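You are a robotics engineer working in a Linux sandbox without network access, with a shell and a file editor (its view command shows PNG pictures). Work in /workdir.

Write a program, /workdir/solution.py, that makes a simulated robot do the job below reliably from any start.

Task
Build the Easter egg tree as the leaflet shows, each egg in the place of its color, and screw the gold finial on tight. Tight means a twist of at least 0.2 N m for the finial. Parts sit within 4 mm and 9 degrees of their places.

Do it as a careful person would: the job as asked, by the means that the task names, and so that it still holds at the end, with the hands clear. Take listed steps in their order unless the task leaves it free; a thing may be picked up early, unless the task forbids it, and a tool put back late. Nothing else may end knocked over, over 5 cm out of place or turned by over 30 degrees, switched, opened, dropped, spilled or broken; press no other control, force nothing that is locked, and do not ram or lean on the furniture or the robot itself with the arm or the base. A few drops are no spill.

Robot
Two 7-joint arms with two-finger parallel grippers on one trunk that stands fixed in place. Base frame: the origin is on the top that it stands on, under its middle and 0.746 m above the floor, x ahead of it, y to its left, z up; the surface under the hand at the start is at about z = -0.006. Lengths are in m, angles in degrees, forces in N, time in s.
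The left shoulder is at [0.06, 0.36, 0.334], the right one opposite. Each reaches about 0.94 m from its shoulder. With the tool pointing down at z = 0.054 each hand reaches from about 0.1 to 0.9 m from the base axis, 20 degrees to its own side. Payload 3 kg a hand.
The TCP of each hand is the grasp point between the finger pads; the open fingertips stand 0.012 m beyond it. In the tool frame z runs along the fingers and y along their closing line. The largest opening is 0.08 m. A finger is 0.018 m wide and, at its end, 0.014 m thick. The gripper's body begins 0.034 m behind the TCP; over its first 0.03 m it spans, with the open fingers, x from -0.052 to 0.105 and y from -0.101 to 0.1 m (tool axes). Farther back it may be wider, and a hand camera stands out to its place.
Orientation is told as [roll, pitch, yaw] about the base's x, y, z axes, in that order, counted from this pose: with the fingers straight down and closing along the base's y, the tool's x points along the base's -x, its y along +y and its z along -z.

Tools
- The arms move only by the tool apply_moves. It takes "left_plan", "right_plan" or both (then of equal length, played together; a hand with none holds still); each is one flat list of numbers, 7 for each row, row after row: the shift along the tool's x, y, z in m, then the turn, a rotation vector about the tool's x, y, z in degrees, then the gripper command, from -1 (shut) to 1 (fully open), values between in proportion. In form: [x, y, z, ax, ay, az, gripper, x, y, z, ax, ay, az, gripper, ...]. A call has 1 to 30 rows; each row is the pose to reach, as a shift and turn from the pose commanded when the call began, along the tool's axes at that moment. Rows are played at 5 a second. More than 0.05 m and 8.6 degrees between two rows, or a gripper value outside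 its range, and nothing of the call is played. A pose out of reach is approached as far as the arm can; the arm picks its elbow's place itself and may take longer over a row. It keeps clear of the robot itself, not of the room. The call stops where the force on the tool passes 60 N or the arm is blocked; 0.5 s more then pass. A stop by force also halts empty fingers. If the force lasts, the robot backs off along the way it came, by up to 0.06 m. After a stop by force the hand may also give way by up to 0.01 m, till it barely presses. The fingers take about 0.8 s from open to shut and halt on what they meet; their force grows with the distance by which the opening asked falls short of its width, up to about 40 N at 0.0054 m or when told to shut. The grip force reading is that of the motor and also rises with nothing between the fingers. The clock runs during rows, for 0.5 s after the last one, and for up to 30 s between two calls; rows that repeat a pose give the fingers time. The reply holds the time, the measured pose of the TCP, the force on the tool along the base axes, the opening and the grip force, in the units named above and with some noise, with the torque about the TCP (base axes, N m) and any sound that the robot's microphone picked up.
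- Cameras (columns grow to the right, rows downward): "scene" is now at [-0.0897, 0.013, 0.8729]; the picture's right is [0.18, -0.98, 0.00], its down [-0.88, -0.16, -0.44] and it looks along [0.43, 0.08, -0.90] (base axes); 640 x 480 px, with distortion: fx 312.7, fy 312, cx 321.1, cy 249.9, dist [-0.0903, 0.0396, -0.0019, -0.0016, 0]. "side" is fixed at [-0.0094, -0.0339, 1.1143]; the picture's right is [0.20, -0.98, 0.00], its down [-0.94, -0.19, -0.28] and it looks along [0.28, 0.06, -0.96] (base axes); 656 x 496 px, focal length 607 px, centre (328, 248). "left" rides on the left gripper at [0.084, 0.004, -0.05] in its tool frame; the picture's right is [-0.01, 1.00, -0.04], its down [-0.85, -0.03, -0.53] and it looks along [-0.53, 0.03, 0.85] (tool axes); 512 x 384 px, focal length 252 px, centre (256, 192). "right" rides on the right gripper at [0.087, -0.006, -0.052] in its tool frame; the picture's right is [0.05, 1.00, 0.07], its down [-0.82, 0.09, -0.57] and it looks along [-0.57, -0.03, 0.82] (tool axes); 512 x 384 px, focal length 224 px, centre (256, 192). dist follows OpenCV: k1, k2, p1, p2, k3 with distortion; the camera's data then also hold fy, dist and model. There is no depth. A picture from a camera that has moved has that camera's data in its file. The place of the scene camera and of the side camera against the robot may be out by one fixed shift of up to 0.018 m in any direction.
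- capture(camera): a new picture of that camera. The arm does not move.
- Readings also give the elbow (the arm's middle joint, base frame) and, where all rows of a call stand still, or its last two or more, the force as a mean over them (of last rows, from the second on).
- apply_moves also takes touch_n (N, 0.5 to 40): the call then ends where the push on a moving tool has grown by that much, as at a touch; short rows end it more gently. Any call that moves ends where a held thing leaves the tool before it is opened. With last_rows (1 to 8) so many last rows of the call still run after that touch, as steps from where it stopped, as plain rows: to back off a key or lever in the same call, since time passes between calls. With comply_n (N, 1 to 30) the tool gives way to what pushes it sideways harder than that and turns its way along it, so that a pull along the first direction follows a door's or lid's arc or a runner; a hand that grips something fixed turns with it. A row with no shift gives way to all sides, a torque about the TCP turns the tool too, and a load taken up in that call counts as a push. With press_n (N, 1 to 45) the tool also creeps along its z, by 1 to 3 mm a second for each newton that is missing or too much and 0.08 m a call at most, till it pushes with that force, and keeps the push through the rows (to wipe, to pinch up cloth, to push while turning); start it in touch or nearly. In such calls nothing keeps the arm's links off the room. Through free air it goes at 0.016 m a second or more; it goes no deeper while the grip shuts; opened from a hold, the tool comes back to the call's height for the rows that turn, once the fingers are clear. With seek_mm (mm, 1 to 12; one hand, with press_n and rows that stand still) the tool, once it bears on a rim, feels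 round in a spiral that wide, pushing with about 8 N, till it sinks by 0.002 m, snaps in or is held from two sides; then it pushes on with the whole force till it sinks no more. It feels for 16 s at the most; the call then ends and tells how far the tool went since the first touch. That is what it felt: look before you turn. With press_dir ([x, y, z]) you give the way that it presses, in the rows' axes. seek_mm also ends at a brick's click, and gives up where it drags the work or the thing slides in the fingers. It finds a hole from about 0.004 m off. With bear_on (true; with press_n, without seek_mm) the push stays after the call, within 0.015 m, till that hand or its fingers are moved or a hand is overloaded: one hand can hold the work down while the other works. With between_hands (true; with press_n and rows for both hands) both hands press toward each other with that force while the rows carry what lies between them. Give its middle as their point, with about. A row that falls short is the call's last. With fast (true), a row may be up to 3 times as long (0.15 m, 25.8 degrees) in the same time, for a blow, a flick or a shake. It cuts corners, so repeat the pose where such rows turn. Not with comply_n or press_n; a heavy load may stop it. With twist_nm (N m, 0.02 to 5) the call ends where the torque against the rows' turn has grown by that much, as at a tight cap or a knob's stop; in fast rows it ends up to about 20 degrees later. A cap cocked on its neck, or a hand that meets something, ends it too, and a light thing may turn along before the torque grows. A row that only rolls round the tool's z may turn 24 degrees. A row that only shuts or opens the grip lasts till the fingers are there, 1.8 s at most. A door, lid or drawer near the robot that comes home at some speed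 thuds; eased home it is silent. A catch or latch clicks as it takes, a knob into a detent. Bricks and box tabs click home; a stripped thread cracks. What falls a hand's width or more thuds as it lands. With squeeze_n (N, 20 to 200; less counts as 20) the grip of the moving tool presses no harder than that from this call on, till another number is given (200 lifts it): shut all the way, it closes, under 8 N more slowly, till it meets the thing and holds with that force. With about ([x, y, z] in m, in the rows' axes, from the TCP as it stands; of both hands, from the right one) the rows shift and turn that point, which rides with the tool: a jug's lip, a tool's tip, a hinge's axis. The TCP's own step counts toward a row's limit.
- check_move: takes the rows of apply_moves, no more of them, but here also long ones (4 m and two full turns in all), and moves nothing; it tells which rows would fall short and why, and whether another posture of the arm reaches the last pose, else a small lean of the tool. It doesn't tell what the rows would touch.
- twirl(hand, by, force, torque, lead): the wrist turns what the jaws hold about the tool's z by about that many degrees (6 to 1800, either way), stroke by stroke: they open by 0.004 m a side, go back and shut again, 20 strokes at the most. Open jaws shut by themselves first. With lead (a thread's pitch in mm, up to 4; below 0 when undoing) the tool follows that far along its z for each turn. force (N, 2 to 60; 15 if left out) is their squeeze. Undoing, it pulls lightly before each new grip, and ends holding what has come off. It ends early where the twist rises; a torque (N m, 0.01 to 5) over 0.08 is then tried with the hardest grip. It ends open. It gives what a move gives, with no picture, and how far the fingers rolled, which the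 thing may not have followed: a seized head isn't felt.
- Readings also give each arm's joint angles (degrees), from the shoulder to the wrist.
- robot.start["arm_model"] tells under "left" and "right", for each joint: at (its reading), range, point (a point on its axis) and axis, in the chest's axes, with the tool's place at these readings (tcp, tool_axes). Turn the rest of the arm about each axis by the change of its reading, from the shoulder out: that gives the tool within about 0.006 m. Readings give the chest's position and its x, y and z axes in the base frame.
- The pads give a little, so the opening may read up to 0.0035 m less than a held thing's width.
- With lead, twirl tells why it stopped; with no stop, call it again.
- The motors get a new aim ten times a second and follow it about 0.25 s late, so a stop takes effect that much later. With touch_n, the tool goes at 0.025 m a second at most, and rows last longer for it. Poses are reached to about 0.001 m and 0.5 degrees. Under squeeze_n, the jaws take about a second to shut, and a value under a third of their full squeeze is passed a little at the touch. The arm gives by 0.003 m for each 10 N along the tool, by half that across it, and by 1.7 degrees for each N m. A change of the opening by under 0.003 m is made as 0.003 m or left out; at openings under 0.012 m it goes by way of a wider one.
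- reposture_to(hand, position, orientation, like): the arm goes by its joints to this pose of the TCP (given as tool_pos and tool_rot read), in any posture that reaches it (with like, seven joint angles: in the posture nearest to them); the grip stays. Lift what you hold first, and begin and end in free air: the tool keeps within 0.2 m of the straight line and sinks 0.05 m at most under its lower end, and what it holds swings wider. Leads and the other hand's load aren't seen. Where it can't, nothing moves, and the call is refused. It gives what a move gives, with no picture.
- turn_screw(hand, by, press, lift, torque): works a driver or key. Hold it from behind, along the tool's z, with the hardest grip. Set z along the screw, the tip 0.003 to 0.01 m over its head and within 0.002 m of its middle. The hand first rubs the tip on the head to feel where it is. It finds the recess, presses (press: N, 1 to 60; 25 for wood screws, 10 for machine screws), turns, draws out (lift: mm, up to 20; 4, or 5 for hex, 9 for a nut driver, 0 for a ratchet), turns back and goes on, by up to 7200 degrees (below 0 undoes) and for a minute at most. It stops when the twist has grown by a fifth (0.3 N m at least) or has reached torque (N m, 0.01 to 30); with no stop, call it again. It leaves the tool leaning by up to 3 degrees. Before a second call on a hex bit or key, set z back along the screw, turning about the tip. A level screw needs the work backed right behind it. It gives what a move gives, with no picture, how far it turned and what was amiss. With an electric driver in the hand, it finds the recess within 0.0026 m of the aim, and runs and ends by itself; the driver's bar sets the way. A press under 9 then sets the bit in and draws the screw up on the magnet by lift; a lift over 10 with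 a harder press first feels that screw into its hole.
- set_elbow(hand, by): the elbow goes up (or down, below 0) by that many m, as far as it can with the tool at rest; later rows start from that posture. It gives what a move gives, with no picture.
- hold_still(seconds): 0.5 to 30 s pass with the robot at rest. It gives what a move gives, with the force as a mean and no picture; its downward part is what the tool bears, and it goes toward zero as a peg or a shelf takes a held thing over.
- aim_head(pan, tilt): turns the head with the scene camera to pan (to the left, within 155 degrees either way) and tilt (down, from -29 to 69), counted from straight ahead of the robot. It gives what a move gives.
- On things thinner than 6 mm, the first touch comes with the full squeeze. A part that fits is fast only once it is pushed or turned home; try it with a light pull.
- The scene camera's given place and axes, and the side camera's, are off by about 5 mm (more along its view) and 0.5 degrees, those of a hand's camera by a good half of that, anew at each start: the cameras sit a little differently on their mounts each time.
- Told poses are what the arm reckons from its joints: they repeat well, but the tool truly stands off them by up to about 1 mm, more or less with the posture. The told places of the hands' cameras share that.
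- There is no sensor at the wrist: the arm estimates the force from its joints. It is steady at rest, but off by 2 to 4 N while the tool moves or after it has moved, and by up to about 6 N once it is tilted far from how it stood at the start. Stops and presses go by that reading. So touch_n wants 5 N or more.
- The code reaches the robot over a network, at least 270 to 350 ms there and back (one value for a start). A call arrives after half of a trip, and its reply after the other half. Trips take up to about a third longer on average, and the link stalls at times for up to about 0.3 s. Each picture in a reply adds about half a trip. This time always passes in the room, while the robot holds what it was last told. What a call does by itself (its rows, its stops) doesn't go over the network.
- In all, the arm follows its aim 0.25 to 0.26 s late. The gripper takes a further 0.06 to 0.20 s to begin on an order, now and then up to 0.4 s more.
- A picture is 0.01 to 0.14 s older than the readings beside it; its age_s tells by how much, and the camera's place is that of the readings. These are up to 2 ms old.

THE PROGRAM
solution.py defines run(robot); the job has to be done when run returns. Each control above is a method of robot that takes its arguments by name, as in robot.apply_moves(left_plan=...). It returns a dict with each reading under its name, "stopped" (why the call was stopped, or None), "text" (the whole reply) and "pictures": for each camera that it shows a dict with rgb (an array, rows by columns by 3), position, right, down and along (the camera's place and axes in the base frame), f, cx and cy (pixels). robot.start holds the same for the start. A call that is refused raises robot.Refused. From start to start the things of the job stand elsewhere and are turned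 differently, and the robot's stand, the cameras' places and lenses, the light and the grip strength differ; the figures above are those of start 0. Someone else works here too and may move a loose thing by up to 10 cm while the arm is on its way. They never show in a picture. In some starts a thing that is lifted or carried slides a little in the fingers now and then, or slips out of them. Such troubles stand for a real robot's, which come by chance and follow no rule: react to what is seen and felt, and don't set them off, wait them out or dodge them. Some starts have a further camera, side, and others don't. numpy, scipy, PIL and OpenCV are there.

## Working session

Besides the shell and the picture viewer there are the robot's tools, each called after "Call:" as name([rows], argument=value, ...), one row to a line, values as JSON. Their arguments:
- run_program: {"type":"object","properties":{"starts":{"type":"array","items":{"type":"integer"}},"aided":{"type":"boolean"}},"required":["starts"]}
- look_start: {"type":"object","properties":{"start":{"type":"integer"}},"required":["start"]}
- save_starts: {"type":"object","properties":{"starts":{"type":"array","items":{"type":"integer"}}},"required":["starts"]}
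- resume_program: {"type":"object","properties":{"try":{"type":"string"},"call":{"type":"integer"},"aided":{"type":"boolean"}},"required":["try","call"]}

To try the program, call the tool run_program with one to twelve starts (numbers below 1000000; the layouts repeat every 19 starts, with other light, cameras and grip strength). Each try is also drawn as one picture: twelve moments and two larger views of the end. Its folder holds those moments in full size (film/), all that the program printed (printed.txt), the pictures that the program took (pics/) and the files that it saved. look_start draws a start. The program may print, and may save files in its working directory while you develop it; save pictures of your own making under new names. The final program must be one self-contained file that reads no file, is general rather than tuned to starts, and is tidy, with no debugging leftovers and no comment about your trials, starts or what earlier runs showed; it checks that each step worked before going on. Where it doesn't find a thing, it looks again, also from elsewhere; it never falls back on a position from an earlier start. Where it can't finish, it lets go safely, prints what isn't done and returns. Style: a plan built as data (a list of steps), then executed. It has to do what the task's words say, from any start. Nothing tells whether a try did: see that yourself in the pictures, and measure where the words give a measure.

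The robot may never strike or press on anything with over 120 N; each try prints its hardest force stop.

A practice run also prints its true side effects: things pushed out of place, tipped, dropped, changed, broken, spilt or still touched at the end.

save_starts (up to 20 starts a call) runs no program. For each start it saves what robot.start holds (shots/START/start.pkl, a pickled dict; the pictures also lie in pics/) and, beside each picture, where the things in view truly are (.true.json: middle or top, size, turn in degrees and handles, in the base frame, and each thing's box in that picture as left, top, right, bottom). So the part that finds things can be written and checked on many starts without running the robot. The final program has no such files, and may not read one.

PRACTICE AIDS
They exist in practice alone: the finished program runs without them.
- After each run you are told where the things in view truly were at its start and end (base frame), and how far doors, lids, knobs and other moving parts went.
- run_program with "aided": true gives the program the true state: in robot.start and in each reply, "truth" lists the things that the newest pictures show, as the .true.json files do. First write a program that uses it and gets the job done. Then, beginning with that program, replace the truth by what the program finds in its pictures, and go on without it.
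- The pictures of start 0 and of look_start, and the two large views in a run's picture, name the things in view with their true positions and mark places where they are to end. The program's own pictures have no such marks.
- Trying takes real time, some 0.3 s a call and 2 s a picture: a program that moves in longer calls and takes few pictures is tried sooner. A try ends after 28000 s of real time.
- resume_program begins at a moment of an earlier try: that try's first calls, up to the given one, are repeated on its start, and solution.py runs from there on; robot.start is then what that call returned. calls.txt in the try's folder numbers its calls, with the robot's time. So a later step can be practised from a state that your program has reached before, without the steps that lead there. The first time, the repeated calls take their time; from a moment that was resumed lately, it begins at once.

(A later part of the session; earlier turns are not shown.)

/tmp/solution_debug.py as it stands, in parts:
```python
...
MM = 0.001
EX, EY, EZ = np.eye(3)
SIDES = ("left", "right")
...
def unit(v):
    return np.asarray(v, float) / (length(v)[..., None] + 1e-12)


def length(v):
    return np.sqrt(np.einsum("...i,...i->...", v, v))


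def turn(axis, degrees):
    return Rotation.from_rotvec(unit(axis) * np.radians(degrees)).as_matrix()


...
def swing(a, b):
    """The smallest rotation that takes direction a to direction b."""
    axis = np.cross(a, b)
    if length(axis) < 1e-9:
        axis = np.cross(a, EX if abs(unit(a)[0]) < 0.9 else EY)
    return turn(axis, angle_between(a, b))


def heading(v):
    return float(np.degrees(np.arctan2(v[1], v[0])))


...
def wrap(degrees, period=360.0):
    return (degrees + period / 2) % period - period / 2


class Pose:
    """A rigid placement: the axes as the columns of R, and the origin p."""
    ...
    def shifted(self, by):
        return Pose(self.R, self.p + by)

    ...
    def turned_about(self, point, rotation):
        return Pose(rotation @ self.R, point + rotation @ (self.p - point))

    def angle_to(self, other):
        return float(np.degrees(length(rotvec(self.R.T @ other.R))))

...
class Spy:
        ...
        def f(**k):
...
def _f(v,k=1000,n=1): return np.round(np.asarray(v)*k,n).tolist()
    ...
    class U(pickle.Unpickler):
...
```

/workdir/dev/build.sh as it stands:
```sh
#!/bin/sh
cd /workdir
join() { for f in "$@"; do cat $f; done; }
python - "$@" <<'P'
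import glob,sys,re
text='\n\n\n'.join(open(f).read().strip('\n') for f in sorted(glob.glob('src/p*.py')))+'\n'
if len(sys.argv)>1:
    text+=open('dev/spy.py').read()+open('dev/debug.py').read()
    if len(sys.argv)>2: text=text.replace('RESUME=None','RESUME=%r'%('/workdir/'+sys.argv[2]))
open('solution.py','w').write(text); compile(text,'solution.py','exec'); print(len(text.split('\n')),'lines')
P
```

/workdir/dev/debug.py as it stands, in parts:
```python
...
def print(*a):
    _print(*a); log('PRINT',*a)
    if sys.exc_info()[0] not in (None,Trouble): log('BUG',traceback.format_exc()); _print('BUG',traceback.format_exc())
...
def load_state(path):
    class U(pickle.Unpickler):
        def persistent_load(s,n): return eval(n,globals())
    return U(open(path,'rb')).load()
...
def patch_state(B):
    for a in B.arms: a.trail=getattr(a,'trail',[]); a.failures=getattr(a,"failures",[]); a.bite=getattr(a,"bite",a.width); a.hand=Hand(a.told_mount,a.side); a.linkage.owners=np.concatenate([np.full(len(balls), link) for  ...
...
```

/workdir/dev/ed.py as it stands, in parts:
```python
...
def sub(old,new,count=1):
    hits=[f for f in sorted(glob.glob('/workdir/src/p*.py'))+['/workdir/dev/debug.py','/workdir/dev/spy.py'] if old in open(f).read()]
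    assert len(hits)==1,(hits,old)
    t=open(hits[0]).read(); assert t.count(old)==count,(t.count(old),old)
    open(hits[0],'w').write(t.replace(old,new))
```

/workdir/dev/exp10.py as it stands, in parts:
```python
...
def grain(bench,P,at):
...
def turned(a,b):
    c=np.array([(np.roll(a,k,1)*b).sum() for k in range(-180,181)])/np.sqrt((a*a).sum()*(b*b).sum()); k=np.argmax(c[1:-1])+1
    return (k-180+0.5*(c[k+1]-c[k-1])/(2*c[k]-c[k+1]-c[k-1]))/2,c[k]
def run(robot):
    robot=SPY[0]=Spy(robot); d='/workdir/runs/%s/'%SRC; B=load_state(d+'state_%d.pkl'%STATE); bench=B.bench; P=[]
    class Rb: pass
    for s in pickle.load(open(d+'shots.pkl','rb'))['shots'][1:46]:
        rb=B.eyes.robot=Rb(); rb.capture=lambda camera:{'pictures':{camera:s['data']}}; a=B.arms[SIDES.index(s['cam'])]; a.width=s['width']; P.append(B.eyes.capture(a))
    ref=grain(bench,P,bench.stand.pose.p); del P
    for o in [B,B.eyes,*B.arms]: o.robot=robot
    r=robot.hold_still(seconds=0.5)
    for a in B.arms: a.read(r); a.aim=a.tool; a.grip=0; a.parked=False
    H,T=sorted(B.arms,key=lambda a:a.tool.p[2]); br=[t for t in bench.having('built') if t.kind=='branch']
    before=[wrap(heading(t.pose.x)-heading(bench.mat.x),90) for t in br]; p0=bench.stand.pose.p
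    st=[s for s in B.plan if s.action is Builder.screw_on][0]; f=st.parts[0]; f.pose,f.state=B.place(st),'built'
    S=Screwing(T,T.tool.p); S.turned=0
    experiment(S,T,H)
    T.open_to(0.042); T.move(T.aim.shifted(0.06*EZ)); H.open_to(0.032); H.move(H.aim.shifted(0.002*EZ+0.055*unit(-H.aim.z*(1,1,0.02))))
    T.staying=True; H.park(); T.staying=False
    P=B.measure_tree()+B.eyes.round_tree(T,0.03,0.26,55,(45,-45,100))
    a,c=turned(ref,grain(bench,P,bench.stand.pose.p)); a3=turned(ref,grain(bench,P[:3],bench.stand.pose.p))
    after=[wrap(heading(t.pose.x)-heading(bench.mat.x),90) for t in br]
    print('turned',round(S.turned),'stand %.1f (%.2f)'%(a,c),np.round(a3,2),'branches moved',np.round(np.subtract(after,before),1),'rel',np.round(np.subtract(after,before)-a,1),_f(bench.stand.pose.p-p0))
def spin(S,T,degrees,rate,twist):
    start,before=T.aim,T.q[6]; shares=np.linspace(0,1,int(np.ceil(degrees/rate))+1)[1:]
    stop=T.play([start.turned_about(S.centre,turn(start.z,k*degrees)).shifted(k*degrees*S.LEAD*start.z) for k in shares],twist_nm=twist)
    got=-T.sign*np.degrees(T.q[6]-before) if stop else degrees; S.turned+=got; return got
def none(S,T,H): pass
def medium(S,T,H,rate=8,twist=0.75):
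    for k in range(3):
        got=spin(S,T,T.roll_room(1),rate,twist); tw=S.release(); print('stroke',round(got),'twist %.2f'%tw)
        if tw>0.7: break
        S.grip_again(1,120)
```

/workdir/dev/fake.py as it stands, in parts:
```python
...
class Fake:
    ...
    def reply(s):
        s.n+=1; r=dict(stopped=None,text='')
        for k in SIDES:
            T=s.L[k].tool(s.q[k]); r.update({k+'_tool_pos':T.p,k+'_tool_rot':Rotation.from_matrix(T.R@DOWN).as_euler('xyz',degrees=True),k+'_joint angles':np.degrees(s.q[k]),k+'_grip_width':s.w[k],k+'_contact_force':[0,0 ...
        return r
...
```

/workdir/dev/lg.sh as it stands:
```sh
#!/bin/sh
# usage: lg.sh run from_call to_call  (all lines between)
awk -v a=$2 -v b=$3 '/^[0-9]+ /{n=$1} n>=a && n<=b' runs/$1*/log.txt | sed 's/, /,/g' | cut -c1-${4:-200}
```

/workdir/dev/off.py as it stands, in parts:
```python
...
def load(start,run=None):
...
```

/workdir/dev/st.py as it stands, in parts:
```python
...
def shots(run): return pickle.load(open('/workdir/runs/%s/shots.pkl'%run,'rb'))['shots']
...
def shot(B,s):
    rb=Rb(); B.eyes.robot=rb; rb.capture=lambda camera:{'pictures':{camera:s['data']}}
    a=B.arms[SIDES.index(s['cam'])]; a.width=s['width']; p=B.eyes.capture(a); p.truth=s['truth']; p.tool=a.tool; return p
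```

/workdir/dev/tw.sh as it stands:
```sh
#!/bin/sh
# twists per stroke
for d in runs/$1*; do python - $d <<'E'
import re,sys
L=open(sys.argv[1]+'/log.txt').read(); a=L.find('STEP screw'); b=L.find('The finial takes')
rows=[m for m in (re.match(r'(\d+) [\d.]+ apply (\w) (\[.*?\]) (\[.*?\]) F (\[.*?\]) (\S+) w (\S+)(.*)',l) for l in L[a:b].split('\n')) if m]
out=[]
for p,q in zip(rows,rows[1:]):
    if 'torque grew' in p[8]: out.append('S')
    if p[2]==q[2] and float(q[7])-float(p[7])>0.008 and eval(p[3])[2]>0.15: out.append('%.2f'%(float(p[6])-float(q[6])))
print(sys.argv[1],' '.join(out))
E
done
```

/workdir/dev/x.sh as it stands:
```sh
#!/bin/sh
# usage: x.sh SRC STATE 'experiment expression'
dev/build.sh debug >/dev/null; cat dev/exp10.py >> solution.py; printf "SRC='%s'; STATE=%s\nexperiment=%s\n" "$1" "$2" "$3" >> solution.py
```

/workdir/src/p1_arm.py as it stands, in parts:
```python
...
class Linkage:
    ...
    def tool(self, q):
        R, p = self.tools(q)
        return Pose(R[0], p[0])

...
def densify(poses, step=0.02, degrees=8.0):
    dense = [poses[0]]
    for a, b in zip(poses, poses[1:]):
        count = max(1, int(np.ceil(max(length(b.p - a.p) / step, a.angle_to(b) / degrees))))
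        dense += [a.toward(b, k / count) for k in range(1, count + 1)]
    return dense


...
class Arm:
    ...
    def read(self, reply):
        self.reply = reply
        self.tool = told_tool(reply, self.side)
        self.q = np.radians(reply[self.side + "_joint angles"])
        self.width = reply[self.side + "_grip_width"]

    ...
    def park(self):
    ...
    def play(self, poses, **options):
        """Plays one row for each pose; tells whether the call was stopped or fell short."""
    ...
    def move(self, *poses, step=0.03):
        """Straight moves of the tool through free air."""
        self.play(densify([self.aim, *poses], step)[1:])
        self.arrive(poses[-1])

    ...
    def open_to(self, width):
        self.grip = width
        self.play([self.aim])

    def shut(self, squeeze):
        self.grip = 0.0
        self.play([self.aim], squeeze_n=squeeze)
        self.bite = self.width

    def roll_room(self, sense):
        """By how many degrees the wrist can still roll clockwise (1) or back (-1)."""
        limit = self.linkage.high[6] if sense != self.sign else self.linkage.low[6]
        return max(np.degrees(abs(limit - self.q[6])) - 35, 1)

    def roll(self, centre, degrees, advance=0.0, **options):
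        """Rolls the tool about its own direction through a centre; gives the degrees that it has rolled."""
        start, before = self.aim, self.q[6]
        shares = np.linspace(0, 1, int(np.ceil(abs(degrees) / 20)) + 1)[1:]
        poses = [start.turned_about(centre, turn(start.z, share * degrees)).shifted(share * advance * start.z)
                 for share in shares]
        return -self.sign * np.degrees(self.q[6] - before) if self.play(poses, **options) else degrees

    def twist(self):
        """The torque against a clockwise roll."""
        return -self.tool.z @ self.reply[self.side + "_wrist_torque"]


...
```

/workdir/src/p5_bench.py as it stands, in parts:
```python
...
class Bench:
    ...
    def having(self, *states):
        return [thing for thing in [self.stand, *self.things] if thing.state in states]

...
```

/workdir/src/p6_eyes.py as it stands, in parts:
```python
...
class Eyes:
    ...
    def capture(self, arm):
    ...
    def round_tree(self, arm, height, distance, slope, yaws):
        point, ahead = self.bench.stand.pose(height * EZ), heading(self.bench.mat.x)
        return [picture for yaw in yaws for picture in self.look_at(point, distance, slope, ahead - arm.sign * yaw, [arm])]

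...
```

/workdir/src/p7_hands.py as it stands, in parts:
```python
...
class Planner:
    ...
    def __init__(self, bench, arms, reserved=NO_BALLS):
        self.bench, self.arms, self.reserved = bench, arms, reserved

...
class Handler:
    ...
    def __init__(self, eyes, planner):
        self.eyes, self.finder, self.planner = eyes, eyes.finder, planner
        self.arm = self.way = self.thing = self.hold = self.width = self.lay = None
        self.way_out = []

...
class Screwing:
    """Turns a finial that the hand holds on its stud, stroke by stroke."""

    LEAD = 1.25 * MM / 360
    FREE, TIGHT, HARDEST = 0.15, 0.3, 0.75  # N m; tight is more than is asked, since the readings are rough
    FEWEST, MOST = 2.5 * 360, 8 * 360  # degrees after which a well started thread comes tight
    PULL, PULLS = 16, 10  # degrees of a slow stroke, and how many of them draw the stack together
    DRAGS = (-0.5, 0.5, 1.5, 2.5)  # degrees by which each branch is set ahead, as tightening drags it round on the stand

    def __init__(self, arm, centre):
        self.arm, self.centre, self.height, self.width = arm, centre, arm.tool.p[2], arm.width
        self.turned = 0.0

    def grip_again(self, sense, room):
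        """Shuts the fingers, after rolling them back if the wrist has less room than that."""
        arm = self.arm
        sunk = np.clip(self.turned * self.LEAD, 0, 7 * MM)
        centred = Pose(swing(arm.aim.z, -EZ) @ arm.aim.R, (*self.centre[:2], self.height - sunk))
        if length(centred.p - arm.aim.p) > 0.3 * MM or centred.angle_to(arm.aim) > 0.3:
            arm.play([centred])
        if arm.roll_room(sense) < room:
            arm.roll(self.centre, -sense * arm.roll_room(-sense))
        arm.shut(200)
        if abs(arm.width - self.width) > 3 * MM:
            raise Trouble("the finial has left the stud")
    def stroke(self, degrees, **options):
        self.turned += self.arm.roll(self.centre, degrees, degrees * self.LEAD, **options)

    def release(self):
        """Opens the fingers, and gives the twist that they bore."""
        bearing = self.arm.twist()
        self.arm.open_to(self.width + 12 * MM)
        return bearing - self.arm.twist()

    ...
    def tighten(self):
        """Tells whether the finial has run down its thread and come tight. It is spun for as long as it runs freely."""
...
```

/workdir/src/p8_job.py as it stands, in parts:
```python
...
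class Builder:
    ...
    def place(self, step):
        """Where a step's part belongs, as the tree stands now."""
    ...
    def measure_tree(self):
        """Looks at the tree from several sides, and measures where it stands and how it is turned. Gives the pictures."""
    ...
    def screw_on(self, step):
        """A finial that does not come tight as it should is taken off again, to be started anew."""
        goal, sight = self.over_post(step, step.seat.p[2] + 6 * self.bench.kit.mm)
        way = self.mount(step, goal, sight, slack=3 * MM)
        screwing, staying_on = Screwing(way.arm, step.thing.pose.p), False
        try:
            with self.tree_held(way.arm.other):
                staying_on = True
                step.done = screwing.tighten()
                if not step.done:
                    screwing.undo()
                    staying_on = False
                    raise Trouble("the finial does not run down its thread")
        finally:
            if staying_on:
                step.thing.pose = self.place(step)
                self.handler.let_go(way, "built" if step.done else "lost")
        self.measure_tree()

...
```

```bash
cd /workdir && cat > dev/g3.py <<'E'
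"""stand's turn (wood grain) per phase of a debug run, and the branches' yaws against the mat"""
from dev.st import *
exec(open('dev/exp10.py').read().split('def run(')[0])
def states(run): return sorted(int(f.split('_')[-1][:-4]) for f in glob.glob('runs/%s/state_*.pkl'%run))
def fine_yaws(T,mat):
    out=[]
    for n in('longest','long','short','shortest'):
        b=T.get(n+' branch')
        out.append(wrap(b['yaw']-mat,90) if b and b['centre'][2]>0.045 else np.nan)
    return np.array(out)
if __name__=='__main__':
  for run in sys.argv[1:]:
    S=[s for s in shots(run) if s['cam']!='scene']; N=states(run); B=load_state('%s/state_%d.pkl'%(run,N[0])); bench=B.bench; mat=heading(bench.mat.x)
    tags=list(dict.fromkeys(s['tag'] for s in S))
    def at(n): return load_state('%s/state_%d.pkl'%(run,min([k for k in N if k>=n]or[N[-1]]))).bench.stand.pose.p
    def G(ss): return grain(bench,[shot(B,s) for s in ss],at(ss[-1]['n']))
    sv=[s for s in S if s['tag']=='']; ref=G(sv)
    out=['L/R %.1f(%.2f)'%turned(G([s for s in sv if s['cam']=='left']),G([s for s in sv if s['cam']=='right']))]
    groups=[('t1',[s for s in S if 'longest' in s['tag'] and 'egg' not in s['tag']]),('t2',[s for s in S if 'long b' in s['tag'] and 'egg' not in s['tag']]),
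      ('t34',[s for s in S if 'short' in s['tag'] and 'egg' not in s['tag']]),('fin',[s for s in S if 'screw' in s['tag']][:-3]),('after',[s for s in S if 'screw' in s['tag']][-3:]),
      ('eggs',[s for s in S if 'egg' in s['tag']]),('end',[s for s in S if 'look' in s['tag']])]
    for name,ss in groups:
        if ss:
            with np.errstate(all='ignore'): out.append(name+' %.1f(%.2f)'%turned(ref,G(ss)))
    print(run,' '.join(out),flush=True)
E
(python -m dev.g3 054_start18 054_start16 050_start100 050_start76 > /tmp/1.txt 2>&1 &  python -m dev.g3 050_start82 050_start84 050_start96 050_start97 > /tmp/2.txt 2>&1; wait); cat /tmp/1.txt /tmp/2.txt; python -m dev.o5 05[04]
```

```text
054_start18 L/R -0.4(0.26) t1 0.0(0.47) t2 0.0(0.31) t34 -0.3(0.30) fin -1.8(0.15) after -3.9(0.20) eggs -2.8(0.19) end -3.6(0.17)
054_start16 L/R -68.6(0.09) t1 -0.2(0.18) t2 87.9(0.07) t34 -0.3(0.18) fin -3.0(0.05) after -0.2(0.06) eggs -3.2(0.12) end -2.5(0.09)
050_start100 L/R -0.1(0.43) t1 0.2(0.30) t2 -0.7(0.15) t34 -0.2(0.29) fin 0.7(0.20) after -0.9(0.29) eggs -0.5(0.26) end -1.1(0.29)
050_start76 L/R -0.2(0.34) t1 0.1(0.29) t2 -0.6(0.17) t34 -0.5(0.40) fin -2.0(0.22) after -5.4(0.21) eggs -5.8(0.21) end -5.9(0.32)
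050_start82 L/R -0.1(0.41) t1 -0.2(0.46) t2 -0.2(0.42) t34 -0.0(0.38) fin -2.2(0.10) after -5.1(0.31) eggs -4.9(0.33) end -4.8(0.34)
050_start84 L/R 0.0(0.42) t1 0.2(0.35) t2 0.2(0.29) t34 0.3(0.29) fin 0.2(0.25) after nan(nan)
050_start96 L/R -0.4(0.23) t1 0.1(0.27) t2 0.0(0.25) t34 0.1(0.26) fin 0.8(0.12) after -2.8(0.16) eggs -3.1(0.13) end -2.3(0.16)
050_start97 L/R -0.2(0.44) t1 0.1(0.58) t2 -0.2(0.33) t34 -0.0(0.30) fin -2.1(0.14) after -2.2(0.34) eggs -2.1(0.29) end -2.8(0.32)
050_start100   6.4 -0 | -0 | -0 -0 | -0 -0 | +1 -0 +2 | +1 -0 +2 | -0 -0 +2 +3 | +1 -0 +2 +2 | -0 +1 +1 +1 | -0 +1 +1 +1
050_start76   1.7 -1 | -1 | +0 +0 | +0 +0 | +0 +0 +1 | +0 +0 +1 | +0 +0 +1 +2 | +0 +0 +1 +2 | -1 +0 +0 -1 | -2 -1 -1 -1
050_start82   5.0 -0 | -0 | -0 +1 | -0 +1 | -0 +1 +1 | -0 +1 +1 | -0 +1 +1 +2 | -0 +1 +1 +2 | -1 -3 -3 -4 | -1 -3 -3 -4
050_start84  -1.9 -0 | -0 | -0 +1 | -0 +1 | -0 +1 +1 | -0 +1 +1 | -0 +1 +1 +3 | -0 +1 +1 +3 | -0 +1 +1 +2
050_start96  -5.4 -1 | -1 | -1 +0 | -1 +0 | -1 +0 +1 | -1 +0 +1 | -1 +0 +1 +2 | -1 +0 +1 +2 | -1 +0 -1 -3 | +0 +0 -1 -2
050_start97   1.5 -0 | -0 | -0 +1 | -0 +1 | -0 +1 +2 | -0 +1 +2 | -0 +1 +2 +3 | -0 +1 +2 +3 | -1 -2 -3 -4 | -1 -2 -3 -4
054_start16  -4.7 -0 | -0 | -0 -0 | -0 +1 | -0 -0 +2 | -0 -0 +2 | -0 -0 +2 +3 | -0 -0 +2 +3 | -1 -1 -1 -1 | -1 -1 -1 -1
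054_start18  -6.0 +0 | +0 | +0 +1 | +0 +1 | +0 +1 +2 | +0 +1 +2 | +0 +1 +2 +3 | +0 +1 +2 +3 | -1 -6 -6 -5 | -1 -6 -5 -5
```

```bash
cd /workdir && dev/tw.sh 05[04]; dev/lg.sh 050_start76 385 404 150; echo; dev/lg.sh 050_start82 375 386 150; ls runs/050_start76/state* runs/050_start82/state* | tr '\n' ' '
```

```text
runs/050_start100 0.03 0.02 0.03 0.02 0.02 0.00 0.01 0.07 S 0.36 0.34 0.49 0.55 0.48 0.32 0.77
runs/050_start76 0.07 0.00 -0.09 -0.04 0.02 0.00 0.21 0.33 0.34 0.45 0.50 0.66 0.54 0.60 0.46 0.75
runs/050_start82 -0.08 -0.04 -0.04 0.01 0.00 0.03 -0.05 0.03 0.21 0.27 0.40 0.50 0.49 0.50 0.74 0.82
runs/050_start84 
runs/050_start96 0.00 -0.03 0.01 0.09 0.23 0.02 S 0.20 0.20 0.30 0.38 0.36 0.51 0.64 0.78
runs/050_start97 S 0.04 -0.03 S -0.01 -0.02 0.00 -0.01 S -0.01 -0.04 S 0.15 0.28 0.29 0.26 0.36 0.30 0.59 0.47 0.54 0.97
runs/054_start16 -0.04 -0.03 0.00 -0.01 0.00 -0.07 -0.01 0.21 0.24 0.31 0.41 0.51 0.51 0.64 0.75
runs/054_start18 -0.03 0.00 -0.01 0.01 0.01 0.00 -0.02 S 0.20 0.25 0.35 0.42 0.61 0.64 0.83
385 632.6 repos r [0.4192,-0.1667,0.2171] [28.2,31.4,-21.8] F [-0.2,0.8,-1.4] -0.07 w 0.0413 [13,-8,1,149,50,58,9] 
386 634.8 repos r [0.4023,-0.092,0.0978] [-0.5,60.0,-88.9] F [0.1,0.1,-2.3] -0.1 w 0.0413 [17,14,5,149,100,54,18] 
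387 capture right #99
    fit longest branch sup 0.69 n 125 d [0.4,0.2,0.9] 0.5
388 638.3 apply r [0.4017,-0.0447,0.0726] [0.0,59.6,-88.5] F [1.0,-0.9,-1.0] 0.08 w 0.0413  
389 639.7 apply r [0.4016,-0.0444,0.0587] [0.0,59.6,-88.5] F [0.8,0.4,-0.7] 0.03 w 0.0413  
390 640.9 apply r [0.4015,-0.0444,0.0587] [0.0,59.6,-88.5] F [0.8,0.6,-0.7] 0.05 w 0.0263  
391 645.3 apply l [0.3979,0.0817,0.2303] [0.2,0.0,148.6] F [-0.7,-0.9,-1.6] 0.11 w 0.0294  
392 646.3 apply l [0.398,0.0818,0.2303] [0.3,0.2,144.6] F [-0.8,-1.2,-0.4] 0.17 w 0.0294  
393 647.3 apply l [0.3976,0.0818,0.2303] [0.3,0.4,140.6] F [-1.0,-2.2,1.6] 0.13 w 0.0294  
394 648.3 apply l [0.398,0.0815,0.2302] [0.3,0.3,136.5] F [-2.9,-0.9,0.0] 0.01 w 0.0294  
395 649.3 apply l [0.3979,0.0816,0.2302] [0.4,0.3,132.2] F [0.0,0.1,-0.6] 0.21 w 0.0294  
396 650.5 apply l [0.3979,0.0818,0.2302] [0.2,-0.1,132.3] F [-0.8,1.0,0.6] 0.14 w 0.0416  
397 651.5 apply l [0.3979,0.0817,0.2302] [0.2,-0.1,132.3] F [-0.7,1.1,0.6] 0.14 w 0.0416  
398 655.1 apply l [0.3979,0.0813,0.2298] [-0.1,0.3,42.7] F [-0.6,-0.8,-1.3] 0.05 w 0.0416  
399 656.3 apply l [0.3978,0.0813,0.2298] [-0.1,0.3,42.3] F [-1.1,-0.7,-1.8] 0.1 w 0.0294  
400 659.7 apply l [0.3978,0.0817,0.229] [0.0,0.0,149.2] F [-2.3,0.8,-0.1] 0.07 w 0.0294  
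401 660.7 apply l [0.3978,0.0816,0.229] [0.0,-0.1,145.2] F [-2.8,1.1,0.2] 0.11 w 0.0294  
402 661.7 apply l [0.3978,0.0817,0.229] [0.0,-0.1,141.4] F [-1.1,-0.7,1.5] 0.2 w 0.0294  
403 662.7 apply l [0.3977,0.0816,0.2289] [0.0,0.1,137.1] F [-1.1,1.8,0.8] 0.06 w 0.0294  
404 663.7 apply l [0.3977,0.0816,0.2289] [0.0,0.0,133.4] F [-2.2,2.6,-0.4] 0.11 w 0.0294  

375 632.1 repos r [0.3881,-0.1462,0.1411] [-0.3,60.0,-85.6] F [-0.2,-1.4,2.9] 0.46 w 0.0326 [-39,5,53,156,84,55,24] 
376 634.9 repos r [0.3833,-0.0766,0.1013] [0.2,60.1,-85.0] F [-0.6,-0.6,4.0] 0.47 w 0.0326 [20,13,5,150,100,55,18] 
377 capture right #98
    fit longest branch sup 0.85 n 123 d [0.2,0.9,0.1] 0.1
378 638.6 apply r [0.3798,-0.0284,0.0739] [0.2,60.1,-85.0] F [-1.4,-1.1,3.6] 0.3 w 0.0326  
379 640.0 apply r [0.3794,-0.0286,0.0602] [0.2,60.2,-85.1] F [0.7,0.1,3.8] 0.57 w 0.0326  
380 641.8 apply r [0.3793,-0.0286,0.0602] [0.2,60.1,-85.0] F [0.5,0.2,4.1] 0.58 w 0.0164  
381 643.6 apply l [0.3714,0.0659,0.2212] [-0.1,0.3,143.9] F [2.3,-0.3,0.2] 0.02 w 0.028  
382 644.6 apply l [0.3716,0.0654,0.2213] [-0.3,0.3,139.3] F [1.6,1.2,0.6] -0.04 w 0.028  
383 645.6 apply l [0.3713,0.0656,0.2214] [-0.5,0.3,135.2] F [1.1,0.6,0.8] 0.03 w 0.028  
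384 646.6 apply l [0.3718,0.0658,0.2213] [-0.5,0.3,131.6] F [0.5,0.0,-0.2] 0.15 w 0.028  
385 647.6 apply l [0.3719,0.0662,0.221] [-0.4,0.2,127.5] F [1.2,0.3,-0.3] 0.1 w 0.028  
386 649.0 apply l [0.3719,0.0661,0.2209] [-0.4,0.1,127.5] F [0.7,-0.8,0.0] 0.18 w 0.04  
runs/050_start76/state_114.pkl runs/050_start76/state_142.pkl runs/050_start76/state_169.pkl runs/050_start76/state_199.pkl runs/050_start76/state_224.pkl runs/050_start76/state_249.pkl runs/050_start76/state_281.pkl runs/050_start76/state_310.pkl runs/050_start76/state_511.pkl runs/050_start76/state_534.pkl runs/050_start76/state_563.pkl runs/050_start76/state_591.pkl runs/050_start76/state_61.pkl runs/050_start76/state_619.pkl runs/050_start76/state_655.pkl runs/050_start76/state_687.pkl runs/050_start76/state_719.pkl runs/050_start76/state_750.pkl runs/050_start76/state_87.pkl runs/050_start82/state_120.pkl runs/050_start82/state_142.pkl runs/050_start82/state_169.pkl runs/050_start82/state_197.pkl runs/050_start82/state_223.pkl runs/050_start82/state_251.pkl runs/050_start82/state_280.pkl runs/050_start82/state_306.pkl runs/050_start82/state_508.pkl runs/050_start82/state_537.pkl runs/050_start82/state_561.pkl runs/050_start82/state_591.pkl runs/050_start82/state_615.pkl runs/050_start82/state_644.pkl runs/050_start82/state_66.pkl runs/050_start82/state_709.pkl runs/050_start82/state_769.pkl runs/050_start82/state_799.pkl runs/050_start82/state_90.pkl 
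```

```bash
cd /workdir && python - <<'E'
s=open('dev/exp10.py').read()
head=s.split('def run(')[0]
open('dev/exp11.py','w').write(head+'''
def run(robot):
    global B,watch
    robot=SPY[0]=Spy(robot); d='/workdir/runs/%s/'%SRC; B=load_state(d+'state_%d.pkl'%STATE); bench=B.bench; P=[]
    class Rb: pass
    for s in pickle.load(open(d+'shots.pkl','rb'))['shots'][1:46]:
        rb=B.eyes.robot=Rb(); rb.capture=lambda camera:{'pictures':{camera:s['data']}}; a=B.arms[SIDES.index(s['cam'])]; a.width=s['width']; P.append(B.eyes.capture(a))
    ref=grain(bench,P,bench.stand.pose.p); del P
    for o in [B,B.eyes,*B.arms]: o.robot=robot
    patch_state(B)
    r=robot.hold_still(seconds=0.5)
    for a in B.arms: a.read(r); a.aim=a.tool; a.grip=0; a.parked=False
    H,T=sorted(B.arms,key=lambda a:a.tool.p[2]); br=[t for t in bench.having('built') if t.kind=='branch']
    yaws=lambda:np.array([wrap(heading(t.pose.x)-heading(bench.mat.x),90) for t in br])
    before=yaws(); p0=bench.stand.pose.p
    st=[s for s in B.plan if s.action is Builder.screw_on][0]; f=st.parts[0]; f.pose,f.state=B.place(st),'built'
    S=Screwing(T,T.tool.p)
    def watch(*a):
        p=B.eyes.capture(H); U={u['name'].split()[0]:u for u in robot.truth if 'branch' in u['name']}
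        at=np.r_[U['longest']['centre'][:2],p0[2]] if 'longest' in U else p0
        with np.errstate(all='ignore'): g=turned(ref,grain(bench,[p],at))
        print('%.0f'%S.turned,*a,'z %.1f'%(T.tool.p[2]*1000),'stand %.1f(%.2f)'%g,[round(wrap(U[n]['yaw']-heading(bench.mat.x),90)) for n in('longest','long','short','shortest') if n in U],_f(at-p0,n=0)[:2])
    experiment(S,T,H)
    T.open_to(0.042); T.move(T.aim.shifted(0.06*EZ))
    if H.grip==0: free(H)
    T.staying=True; H.park(); T.staying=False
    P=B.measure_tree()+B.eyes.round_tree(T,0.03,0.26,55,(45,-45,100))
    a,c=turned(ref,grain(bench,P,bench.stand.pose.p))
    after=yaws()
    print('turned',round(S.turned),'stand %.1f (%.2f)'%(a,c),'branches moved',np.round(after-before,1),'rel',np.round(after-before-a,1),_f(bench.stand.pose.p-p0))
def free(H):
    H.open_to(0.042); H.move(H.aim.shifted(0.002*EZ+0.055*unit(-H.aim.z*(1,1,0.02))))
def spin(S,T,degrees,rate,**k):
    start,before=T.aim,T.q[6]; shares=np.linspace(0,1,int(np.ceil(degrees/rate))+1)[1:]
    stop=T.play([start]*2+[start.turned_about(S.centre,turn(start.z,k*degrees)).shifted(k*degrees*S.LEAD*start.z) for k in shares],**k)
    got=-T.sign*np.degrees(T.q[6]-before); S.turned+=got; T.aim=T.tool; return got
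def pressed(S,T,H,press=15,hold=False,rate=20,twist=0.4):
    if not hold: free(H)
    watch()
    for k in range(14):
        got=spin(S,T,T.roll_room(1),rate,press_n=press,bear_on=True,twist_nm=twist); stop=T.reply['stopped']; F=T.reply[T.side+'_contact_force']; tw=S.release(); T.aim=T.tool
        watch('got %.0f'%got,'S' if stop else '','tw %.2f'%tw,F)
        if tw>0.45 or S.turned>7*360: break
        if tw>0.15: rate,twist=6,0.7
        S.grip_again(1,120)
''')
E
sed -i 's/exp10/exp11/' dev/x.sh; dev/x.sh 050_start76 310 pressed
```

```text
(no output)
```

Call:
resume_program(try="050_start76", call=390, aided=true)

```text
start 76: the program ran to its end; ended at 810 s after 103 calls; force stops 0; side effects: none; picture: runs/056_start76/film.png
truly, at the start (base frame, m): longest branch middle [0.361, 0.333, 0.024], turned 86.0 degrees; spacer bead middle [0.472, -0.049, 0.016], turned -168.0 degrees; pink peg egg middle [0.499, 0.13, 0.024], turned 79.0 degrees; blue peg egg middle [0.437, -0.224, 0.024], turned -119.0 degrees; long branch middle [0.488, 0.333, 0.024], turned 80.0 degrees; spacer bead middle [0.218, 0.259, 0.016], turned -115.0 degrees; yellow peg egg middle [0.269, 0.018, 0.024], turned 102.0 degrees; green peg egg middle [0.446, -0.298, 0.024], turned 145.0 degrees; short branch middle [0.275, 0.324, 0.024], turned 80.0 degrees; spacer bead middle [0.17, 0.17, 0.008], turned 75.0 degrees; blue peg egg middle [0.36, -0.131, 0.024], turned -44.0 degrees; pink peg egg middle [0.582, -0.34, 0.009], turned 148.0 degrees; shortest branch middle [0.421, 0.334, 0.024], turned 102.0 degrees; spacer bead middle [0.144, -0.044, 0.008], turned 6.0 degrees; green peg egg middle [0.522, -0.203, 0.024], turned -56.0 degrees; yellow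 peg egg middle [0.348, -0.3, 0.024], turned -141.0 degrees
truly, at the end (base frame, m): longest branch middle [0.4, 0.081, 0.06], turned 41.0 degrees; spacer bead middle [0.4, 0.081, 0.074], turned -6.0 degrees; pink peg egg middle [0.272, -0.153, 0.024], turned 94.0 degrees; blue peg egg middle [0.437, -0.224, 0.024], turned -119.0 degrees; long branch middle [0.4, 0.082, 0.098], turned -49.0 degrees; spacer bead middle [0.399, 0.081, 0.15], turned 15.0 degrees; yellow peg egg middle [0.269, 0.018, 0.024], turned 102.0 degrees; green peg egg middle [0.446, -0.298, 0.024], turned 145.0 degrees; short branch middle [0.4, 0.081, 0.136], turned 42.0 degrees; spacer bead middle [0.4, 0.081, 0.188], turned 52.0 degrees; blue peg egg middle [0.36, -0.131, 0.024], turned -44.0 degrees; pink peg egg middle [0.582, -0.34, 0.009], turned 148.0 degrees; shortest branch middle [0.4, 0.081, 0.174], turned -47.0 degrees; spacer bead middle [0.4, 0.081, 0.112], turned 62.0 degrees; green peg egg middle [0.522, -0.203, 0.024], turned -56.0 degrees; yellow peg egg middle [0.348, -0.3, 0.024], turned -141.0 degrees
0 z 231.1 stand -0.4(0.14) [-1, 0, 1, 2] [-1.0, 0.0]
224 got 224  tw 0.08 [-2.3, 6.4, 14.3] z 223.9 stand -0.5(0.13) [-1, 0, 1, 2] [-1.0, 0.0]
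473 got 249  tw 0.08 [-3.7, 3.9, 14.2] z 222.6 stand -0.8(0.18) [-1, 0, 1, 2] [-0.0, 0.0]
723 got 250  tw -0.08 [-5.3, 2.5, 16.4] z 221.9 stand -0.8(0.16) [-1, 0, 1, 2] [-0.0, 0.0]
972 got 250  tw 0.04 [-1.8, 4.5, 16.6] z 221.1 stand -1.0(0.16) [-1, 0, 1, 2] [-0.0, 0.0]
1221 got 249  tw -0.16 [0.1, -0.5, 12.6] z 219.6 stand -0.9(0.14) [-1, 0, 1, 2] [-0.0, 0.0]
1470 got 248  tw 0.10 [-5.3, 3.4, 12.7] z 219.1 stand -1.1(0.15) [-1, 0, 1, 2] [-0.0, 0.0]
1719 got 250  tw -0.18 [0.3, 0.2, 13.9] z 219.1 stand -1.1(0.16) [-1, 0, 1, 2] [-0.0, 0.0]
1794 got 75 S tw 0.14 [-0.8, 2.2, 0.6] z 224.2 stand -4.0(0.12) [-5, -4, -3, -3] [-0.0, -1.0]
1818 got 24 S tw -0.02 [-3.7, 0.5, -1.0] z 224.5 stand -22.5(0.11) [-23, -22, -21, -20] [1.0, -1.0]
1835 got 17 S tw 0.01 [-2.6, 2.5, 1.7] z 223.6 stand -35.3(0.12) [-35, -34, -33, -33] [-0.0, -1.0]
1848 got 12 S tw 0.03 [-2.1, 1.3, 0.9] z 223.9 stand -42.5(0.06) [-43, -42, -42, -41] [-0.0, -1.0]
1875 got 27 S tw 0.02 [-1.5, 2.0, 0.8] z 223.6 stand 57.2(0.03) [32, 33, 34, 35] [-0.0, -1.0]
1875 got 1 S tw 0.07 [-1.4, -1.6, -1.3] z 224.4 stand 53.6(0.04) [37, 38, 39, 39] [-0.0, -2.0]
1883 got 8 S tw 0.01 [-1.2, 1.4, 0.2] z 224.0 stand 53.8(0.04) [39, 40, 40, 41] [1.0, -1.0]
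turned 1883 stand -51.0 (0.25) branches moved [39.2 39.3 38.9 38.6] rel [90.2 90.3 89.9 89.6] [1.3, -0.7, 1.0]
```

```bash
cd /workdir && cat >> dev/exp11.py <<'E'
def pulled(S,T,H,press=15,hard=25,hold=False,step=10,most=0.8):
    if not hold: free(H)
    for k in range(9):
        got=spin(S,T,T.roll_room(1),20,press_n=press,twist_nm=0.4); stop=T.reply['stopped']; F=T.reply[T.side+'_contact_force']; z=T.tool.p[2]; tw=S.release(); T.aim=T.tool
        S.grip_again(1,170)
        if stop: break
    watch('got %.0f'%got,F,z)
    for k in range(2):
        idle=T.twist(); spin(S,T,0.01,20,press_n=hard,bear_on=True); print('idle %.2f pressed %.2f'%(idle,T.twist()))
        for j in range(14):
            got=spin(S,T,step,5,press_n=hard,bear_on=True); watch('tw %.2f'%(T.twist()-idle),T.reply[T.side+'_contact_force'],T.reply['stopped'] or '')
            if T.twist()-idle>most: break
        print('release %.2f'%S.release()); T.aim=T.tool; watch()
        S.grip_again(1,170)
E
dev/x.sh 050_start76 310 pulled
```

```text
(no output)
```

Call:
resume_program(try="050_start76", call=390, aided=true)

```text
start 76: the program crashed; ended at 802 s after 101 calls; force stops 0; side effects: the hand isn't clear of et egg4; picture: runs/057_start76/film.png
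truly, at the start (base frame, m): longest branch middle [0.361, 0.333, 0.024], turned 86.0 degrees; spacer bead middle [0.472, -0.049, 0.016], turned -168.0 degrees; pink peg egg middle [0.499, 0.13, 0.024], turned 79.0 degrees; blue peg egg middle [0.437, -0.224, 0.024], turned -119.0 degrees; long branch middle [0.488, 0.333, 0.024], turned 80.0 degrees; spacer bead middle [0.218, 0.259, 0.016], turned -115.0 degrees; yellow peg egg middle [0.269, 0.018, 0.024], turned 102.0 degrees; green peg egg middle [0.446, -0.298, 0.024], turned 145.0 degrees; short branch middle [0.275, 0.324, 0.024], turned 80.0 degrees; spacer bead middle [0.17, 0.17, 0.008], turned 75.0 degrees; blue peg egg middle [0.36, -0.131, 0.024], turned -44.0 degrees; pink peg egg middle [0.582, -0.34, 0.009], turned 148.0 degrees; shortest branch middle [0.421, 0.334, 0.024], turned 102.0 degrees; spacer bead middle [0.144, -0.044, 0.008], turned 6.0 degrees; green peg egg middle [0.522, -0.203, 0.024], turned -56.0 degrees; yellow peg egg middle [0.348, -0.3, 0.024], turned -141.0 degrees
truly, at the end (base frame, m): longest branch middle [0.397, 0.091, 0.06], turned 24.0 degrees; spacer bead middle [0.397, 0.091, 0.074], turned -23.0 degrees; pink peg egg middle [0.272, -0.153, 0.024], turned 94.0 degrees; long branch middle [0.397, 0.091, 0.098], turned -65.0 degrees; spacer bead middle [0.397, 0.091, 0.15], turned -2.0 degrees; yellow peg egg middle [0.269, 0.018, 0.024], turned 102.0 degrees; green peg egg middle [0.446, -0.298, 0.024], turned 145.0 degrees; short branch middle [0.397, 0.091, 0.136], turned 25.0 degrees; spacer bead middle [0.397, 0.091, 0.188], turned 34.0 degrees; blue peg egg middle [0.36, -0.131, 0.024], turned -44.0 degrees; shortest branch middle [0.397, 0.091, 0.174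], turned -65.0 degrees; spacer bead middle [0.397, 0.091, 0.112], turned 45.0 degrees; yellow peg egg middle [0.348, -0.3, 0.024], turned -141.0 degrees; finial middle [0.397, 0.091, 0.225], turned -31.0 degrees; tree stand middle [0.397, 0.091, 0.106], turned -156.0 degrees; project board middle [0.365, 0.08, 0.004], turned -88.0 degrees
 [-4, -3, -2, -2] [2.0, -3.0]
1839 tw 0.57 [4.0, -0.2, 20.2]  z 220.4 stand -6.9(0.12) [-7, -7, -6, -5] [1.0, -6.0]
1848 tw 0.62 [-1.3, 2.3, 21.0]  z 219.1 stand 59.5(0.08) [-10, -9, -8, -8] [-1.0, -7.0]
1859 tw 0.35 [7.2, -0.2, 23.7]  z 217.6 stand -9.9(0.09) [-10, -9, -9, -8] [-1.0, -7.0]
1868 tw 0.92 [1.7, -0.6, 20.6]  z 216.8 stand -12.7(0.09) [-14, -13, -12, -12] [-3.0, -8.0]
release 0.70
1868 z 213.5 stand -12.7(0.09) [-14, -13, -12, -12] [-3.0, -8.0]
idle 0.21 pressed 0.07
1877 tw 0.15 [-3.6, -6.8, 25.0]  z 213.7 stand -17.7(0.11) [-18, -17, -17, -16] [-7.0, -7.0]
1887 tw 0.08 [-4.0, -0.5, 23.9]  z 213.5 stand -23.1(0.13) [-22, -22, -21, -20] [-7.0, -3.0]
1896 tw 0.53 [-2.6, 0.3, 23.2]  z 213.5 stand -25.5(0.12) [-25, -25, -24, -24] [-6.0, -2.0]
1906 tw 0.71 [-0.7, 0.4, 25.7]  z 213.5 stand -30.3(0.11) [-30, -29, -28, -28] [-6.0, 0.0]
1915 tw 0.45 [0.5, 0.1, 26.1]  z 213.6 stand -31.4(0.11) [-32, -31, -31, -30] [-7.0, 0.0]
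1926 tw 0.38 [1.1, 0.7, 23.4]  z 213.5 stand -39.2(0.07) [-39, -39, -38, -38] [-7.0, 2.0]
1936 tw 0.60 [-0.7, -0.6, 23.4]  z 213.5 stand 49.8(0.07) [-43, -43, -42, -42] [-7.0, 2.0]
1946 tw 0.63 [4.7, -1.2, 23.3]  z 213.7 stand -37.9(0.04) [40, 41, 41, 41] [-6.0, 4.0]
1956 tw 0.14 [2.8, -1.6, 26.1]  z 213.4 stand 84.5(0.02) [36, 37, 38, 38] [-7.0, 5.0]
1965 tw 0.36 [-0.3, -1.4, 24.5]  z 213.2 stand 57.1(0.02) [36, 37, 38, 38] [-7.0, 5.0]
1975 tw 0.42 [-3.4, 0.1, 27.9]  z 213.5 stand 55.5(0.03) [32, 33, 33, 34] [-5.0, 7.0]
1985 tw 0.17 [-5.2, 0.3, 23.7]  z 213.4 stand 83.5(0.05) [32, 33, 33, 33] [-5.0, 7.0]
1996 tw 0.41 [-5.2, 0.5, 25.8]  z 213.5 stand 86.7(0.03) [28, 29, 30, 30] [-3.0, 9.0]
2005 tw 0.46 [-2.7, -1.7, 27.8]  z 213.5 stand -1.1(0.02) [21, 22, 22, 23] [-1.0, 9.0]
release 0.66
2005 z 213.5 stand -9.1(0.02) [21, 22, 22, 23] [-1.0, 9.0]
Traceback (most recent call last):
  File "solution.py", line 2604, in run
    T.open_to(0.042); T.move(T.aim.shifted(0.06*EZ))
                      ~~~~~~^^^^^^^^^^^^^^^^^^^^^^^^
  File "solution.py", line 571, in move
    self.arrive(poses[-1])
    ~~~~~~~~~~~^^^^^^^^^^^
  File "solution.py", line 540, in arrive
    raise Trouble(f"the {self.side} arm did not arrive: {self.reply['stopped'] or 'it fell short'}")
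<run_path>.Trouble: the left arm did not arrive: it fell short
```

```bash
cd /workdir && cp -r src dev/src_v052 && cat dev/ed.py && cat > dev/e_tmp.py <<'E'
from dev.ed import sub
sub('src/p7_hands.py','''    """Turns a finial that the hand holds on its stud, stroke by stroke."""
''','''    """Turns a finial that the hand holds on its stud, stroke by stroke.

    The palm bears down on the finial's tip meanwhile, so that the stand grips the mat and does not turn under its branches.
    """
''')
sub('src/p7_hands.py','''    def __init__(self, arm, centre):
        self.arm, self.centre, self.height, self.width = arm, centre, arm.tool.p[2], arm.width
        self.turned = 0.0

    def grip_again(self, sense, room):
        """Shuts the fingers, after rolling them back if the wrist has less room than that."""
        arm = self.arm
        sunk = np.clip(self.turned * self.LEAD, 0, 7 * MM)
        centred = Pose(swing(arm.aim.z, -EZ) @ arm.aim.R, (*self.centre[:2], self.height - sunk))
        if length(centred.p - arm.aim.p) > 0.3 * MM or centred.angle_to(arm.aim) > 0.3:
            arm.play([centred])
        if arm.roll_room(sense) < room:
            arm.roll(self.centre, -sense * arm.roll_room(-sense))
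        arm.shut(200)
''','''    def __init__(self, arm, tip):
        self.arm, self.tip, self.height, self.width = arm, tip, arm.tool.p[2], arm.width
        self.turned = 0.0

    def poise(self, bearing):
        """Sets the hand upright round the finial: bearing down on it, or else as it first held it."""
        arm = self.arm
        height = (self.tip[2] - self.BEARING if bearing else self.height) - np.clip(self.turned * self.LEAD, 0, 7 * MM)
        poised = Pose(swing(arm.aim.z, -EZ) @ arm.aim.R, (*self.tip[:2], height))
        if length(poised.p - arm.aim.p) > 0.3 * MM or poised.angle_to(arm.aim) > 0.3:
            arm.play(densify([arm.aim, poised], 4 * MM)[1:])

    def grip_again(self, sense, room):
        """Shuts the fingers, after rolling them back if the wrist has less room than that."""
        arm = self.arm
        if arm.roll_room(sense) < room:
            self.poise(bearing=False)
            arm.roll(self.tip, -sense * arm.roll_room(-sense))
        self.poise(bearing=sense > 0)
        arm.shut(200)
''')
sub('src/p7_hands.py','self.arm.roll(self.centre, degrees,','self.arm.roll(self.tip, degrees,')
sub('src/p7_hands.py','''    DRAGS =''','''    BEARING = 44 * MM  # the TCP's aim below the tip: the way to the palm, and what the arm gives under some 30 N
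    DRAGS =''')
sub('src/p8_job.py','Screwing(way.arm, step.thing.pose.p), False','Screwing(way.arm, step.thing.pose.p + step.thing.shape.top * EZ), False')
E
python -m dev.e_tmp; dev/lg.sh 050_start76 372 381 150; dev/lg.sh 050_start82 364 372 150
```

```text
import glob
def sub(old,new,count=1):
    hits=[f for f in sorted(glob.glob('/workdir/src/p*.py'))+['/workdir/dev/debug.py','/workdir/dev/spy.py'] if old in open(f).read()]
    assert len(hits)==1,(hits,old)
    t=open(hits[0]).read(); assert t.count(old)==count,(t.count(old),old)
    open(hits[0],'w').write(t.replace(old,new))
372 615.4 repos l [0.3629,0.0041,0.208] [14.1,6.5,-49.3] F [-1.9,-0.4,-3.0] 0.14 w 0.0296 [24,1,29,136,-18,52,16] 
373 616.7 repos l [0.3816,0.05,0.2708] [10.7,0.6,-21.9] F [0.2,-2.0,-3.2] 0.1 w 0.0296 [31,-10,16,139,-8,56,29] 
374 618.2 repos l [0.393,0.1032,0.2863] [0.1,-0.1,15.0] F [-0.7,-0.7,-0.7] 0.07 w 0.0296 [32,-19,6,146,2,53,51] 
375 capture left #96
    in hand True sup 0.85/0.85 d [0.3,-0.1,0.2] [-0.1,-0.0,-0.0]  0.2s
376 620.1 apply l [0.4037,0.0634,0.2859] [0.0,0.0,14.9] F [-2.5,1.7,-0.7] 0.06 w 0.0296  
377 capture left #97
    in hand True sup 0.86/0.86 d [-0.0,0.0,0.0] [0.0,-0.0,-0.0]  0.2s
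    fit bead sup 0.68 n 109 d [-1.3,-0.2,0.4] 0.0
  seat [398.6,81.8,229.8] goal [397.8,81.5,225.2]
378 622.5 apply l [0.3981,0.0812,0.2368] [0.0,0.0,14.9] F [-2.2,-0.3,1.3] 0.13 w 0.0296  
379 623.5 apply l [0.3988,0.0822,0.2368] [-0.1,0.0,15.0] F [-1.0,-0.2,-0.1] 0.05 w 0.0296  
380 624.5 apply l [0.3986,0.0819,0.2368] [-0.1,0.0,14.9] F [-0.4,-0.2,0.2] 0.07 w 0.0296  
381 626.3 apply l [0.3985,0.0818,0.2312] [0.0,0.0,15.0] F [-2.0,-0.8,0.1] 0.0 w 0.0296  ['touch']
364 616.1 repos l [0.3656,0.0269,0.2232] [-2.7,9.9,-109.1] F [1.2,0.2,0.9] -0.09 w 0.028 [30,-4,20,139,-7,52,-54] 
365 617.7 repos l [0.3911,0.0557,0.2761] [-0.1,0.1,-119.9] F [1.2,-1.4,-0.6] -0.13 w 0.028 [37,-13,5,142,1,51,-78] 
366 capture left #95
    in hand True sup 0.87/0.88 d [0.0,0.3,-0.3] [0.1,-0.0,-0.0]  0.2s
367 619.6 apply l [0.3564,0.0763,0.2757] [-0.1,0.1,-119.9] F [1.0,-0.9,0.3] -0.16 w 0.028  
368 capture left #96
    in hand True sup 0.89/0.89 d [0.1,0.0,-0.0] [-0.0,-0.1,-0.0]  0.2s
    fit bead sup 0.71 n 125 d [-0.7,-0.6,0.3] 0.0
  seat [371.2,66.6,218.6] goal [371.3,66.2,215.1]
369 622.1 apply l [0.371,0.0665,0.2256] [-0.1,0.1,-119.9] F [2.2,0.1,0.7] 0.14 w 0.028  
370 624.0 apply l [0.3718,0.0667,0.2214] [-0.3,0.0,-119.9] F [1.7,-0.4,0.8] -0.03 w 0.028  ['touch']
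371 625.4 apply l [0.371,0.0667,0.2214] [0.0,0.1,-119.9] F [1.4,-0.4,0.8] 0.05 w 0.028  ['touch']
372 capture left #97
    in hand True sup 0.82/0.82 d [0.0,0.0,0.3] [-0.1,-0.1,-0.0]  0.2s
  to_take longest branch  (5.14,'right',[379.1,-29.5,60.0],'tilt 60') 0.3s
  to_take long branch  None 0.3sTraceback (most recent call last):
  File "<frozen runpy>", line 203, in _run_module_as_main
  File "<frozen runpy>", line 88, in _run_code
  File "/workdir/dev/e_tmp.py", line 2, in <module>
    sub('src/p7_hands.py','''    """Turns a finial that the hand holds on its stud, stroke by stroke."""
    ~~~^^^^^^^^^^^^^^^^^^^^^^^^^^^^^^^^^^^^^^^^^^^^^^^^^^^^^^^^^^^^^^^^^^^^^^^^^^^^^^^^^^^^^^^^^^^^^^^^^
    ''','''    """Turns a finial that the hand holds on its stud, stroke by stroke.
    ^^^^^^^^^^^^^^^^^^^^^^^^^^^^^^^^^^^^^^^^^^^^^^^^^^^^^^^^^^^^^^^^^^^^^^^^^^^^^^^
    ...<2 lines>...
        """
        ^^^
    ''')
    ^^^^
  File "/workdir/dev/ed.py", line 4, in sub
    assert len(hits)==1,(hits,old)
           ^^^^^^^^^^^^
AssertionError: ([], 'src/p7_hands.py')
```

```bash
cd /workdir && sed -i "s/sub('src\/p[78]_[a-z]*.py',/sub(/" dev/e_tmp.py && python -m dev.e_tmp && python - <<'E'
s=open('dev/exp11.py').read()
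s=s.replace("S=Screwing(T,T.tool.p)","S=Screwing(T,np.r_[T.tool.p[:2],f.pose.p[2]+0.007+f.shape.top])").replace('S.centre','S.tip')
s+='''
def real(S,T,H):
    old=S.release; out=[]
    def rel():
        F=T.reply[T.side+'_contact_force']; z=T.tool.p[2]; t=old(); out.append('%.0f:%.2f/%.0fN/%.0f'%(S.turned,t,F[2],z*1000)); return t
    S.release=rel; print(S.tighten()); print(*out)
'''
open('dev/exp11.py','w').write(s)
E
dev/x.sh 050_start76 310 real
```

```text
(no output)
```

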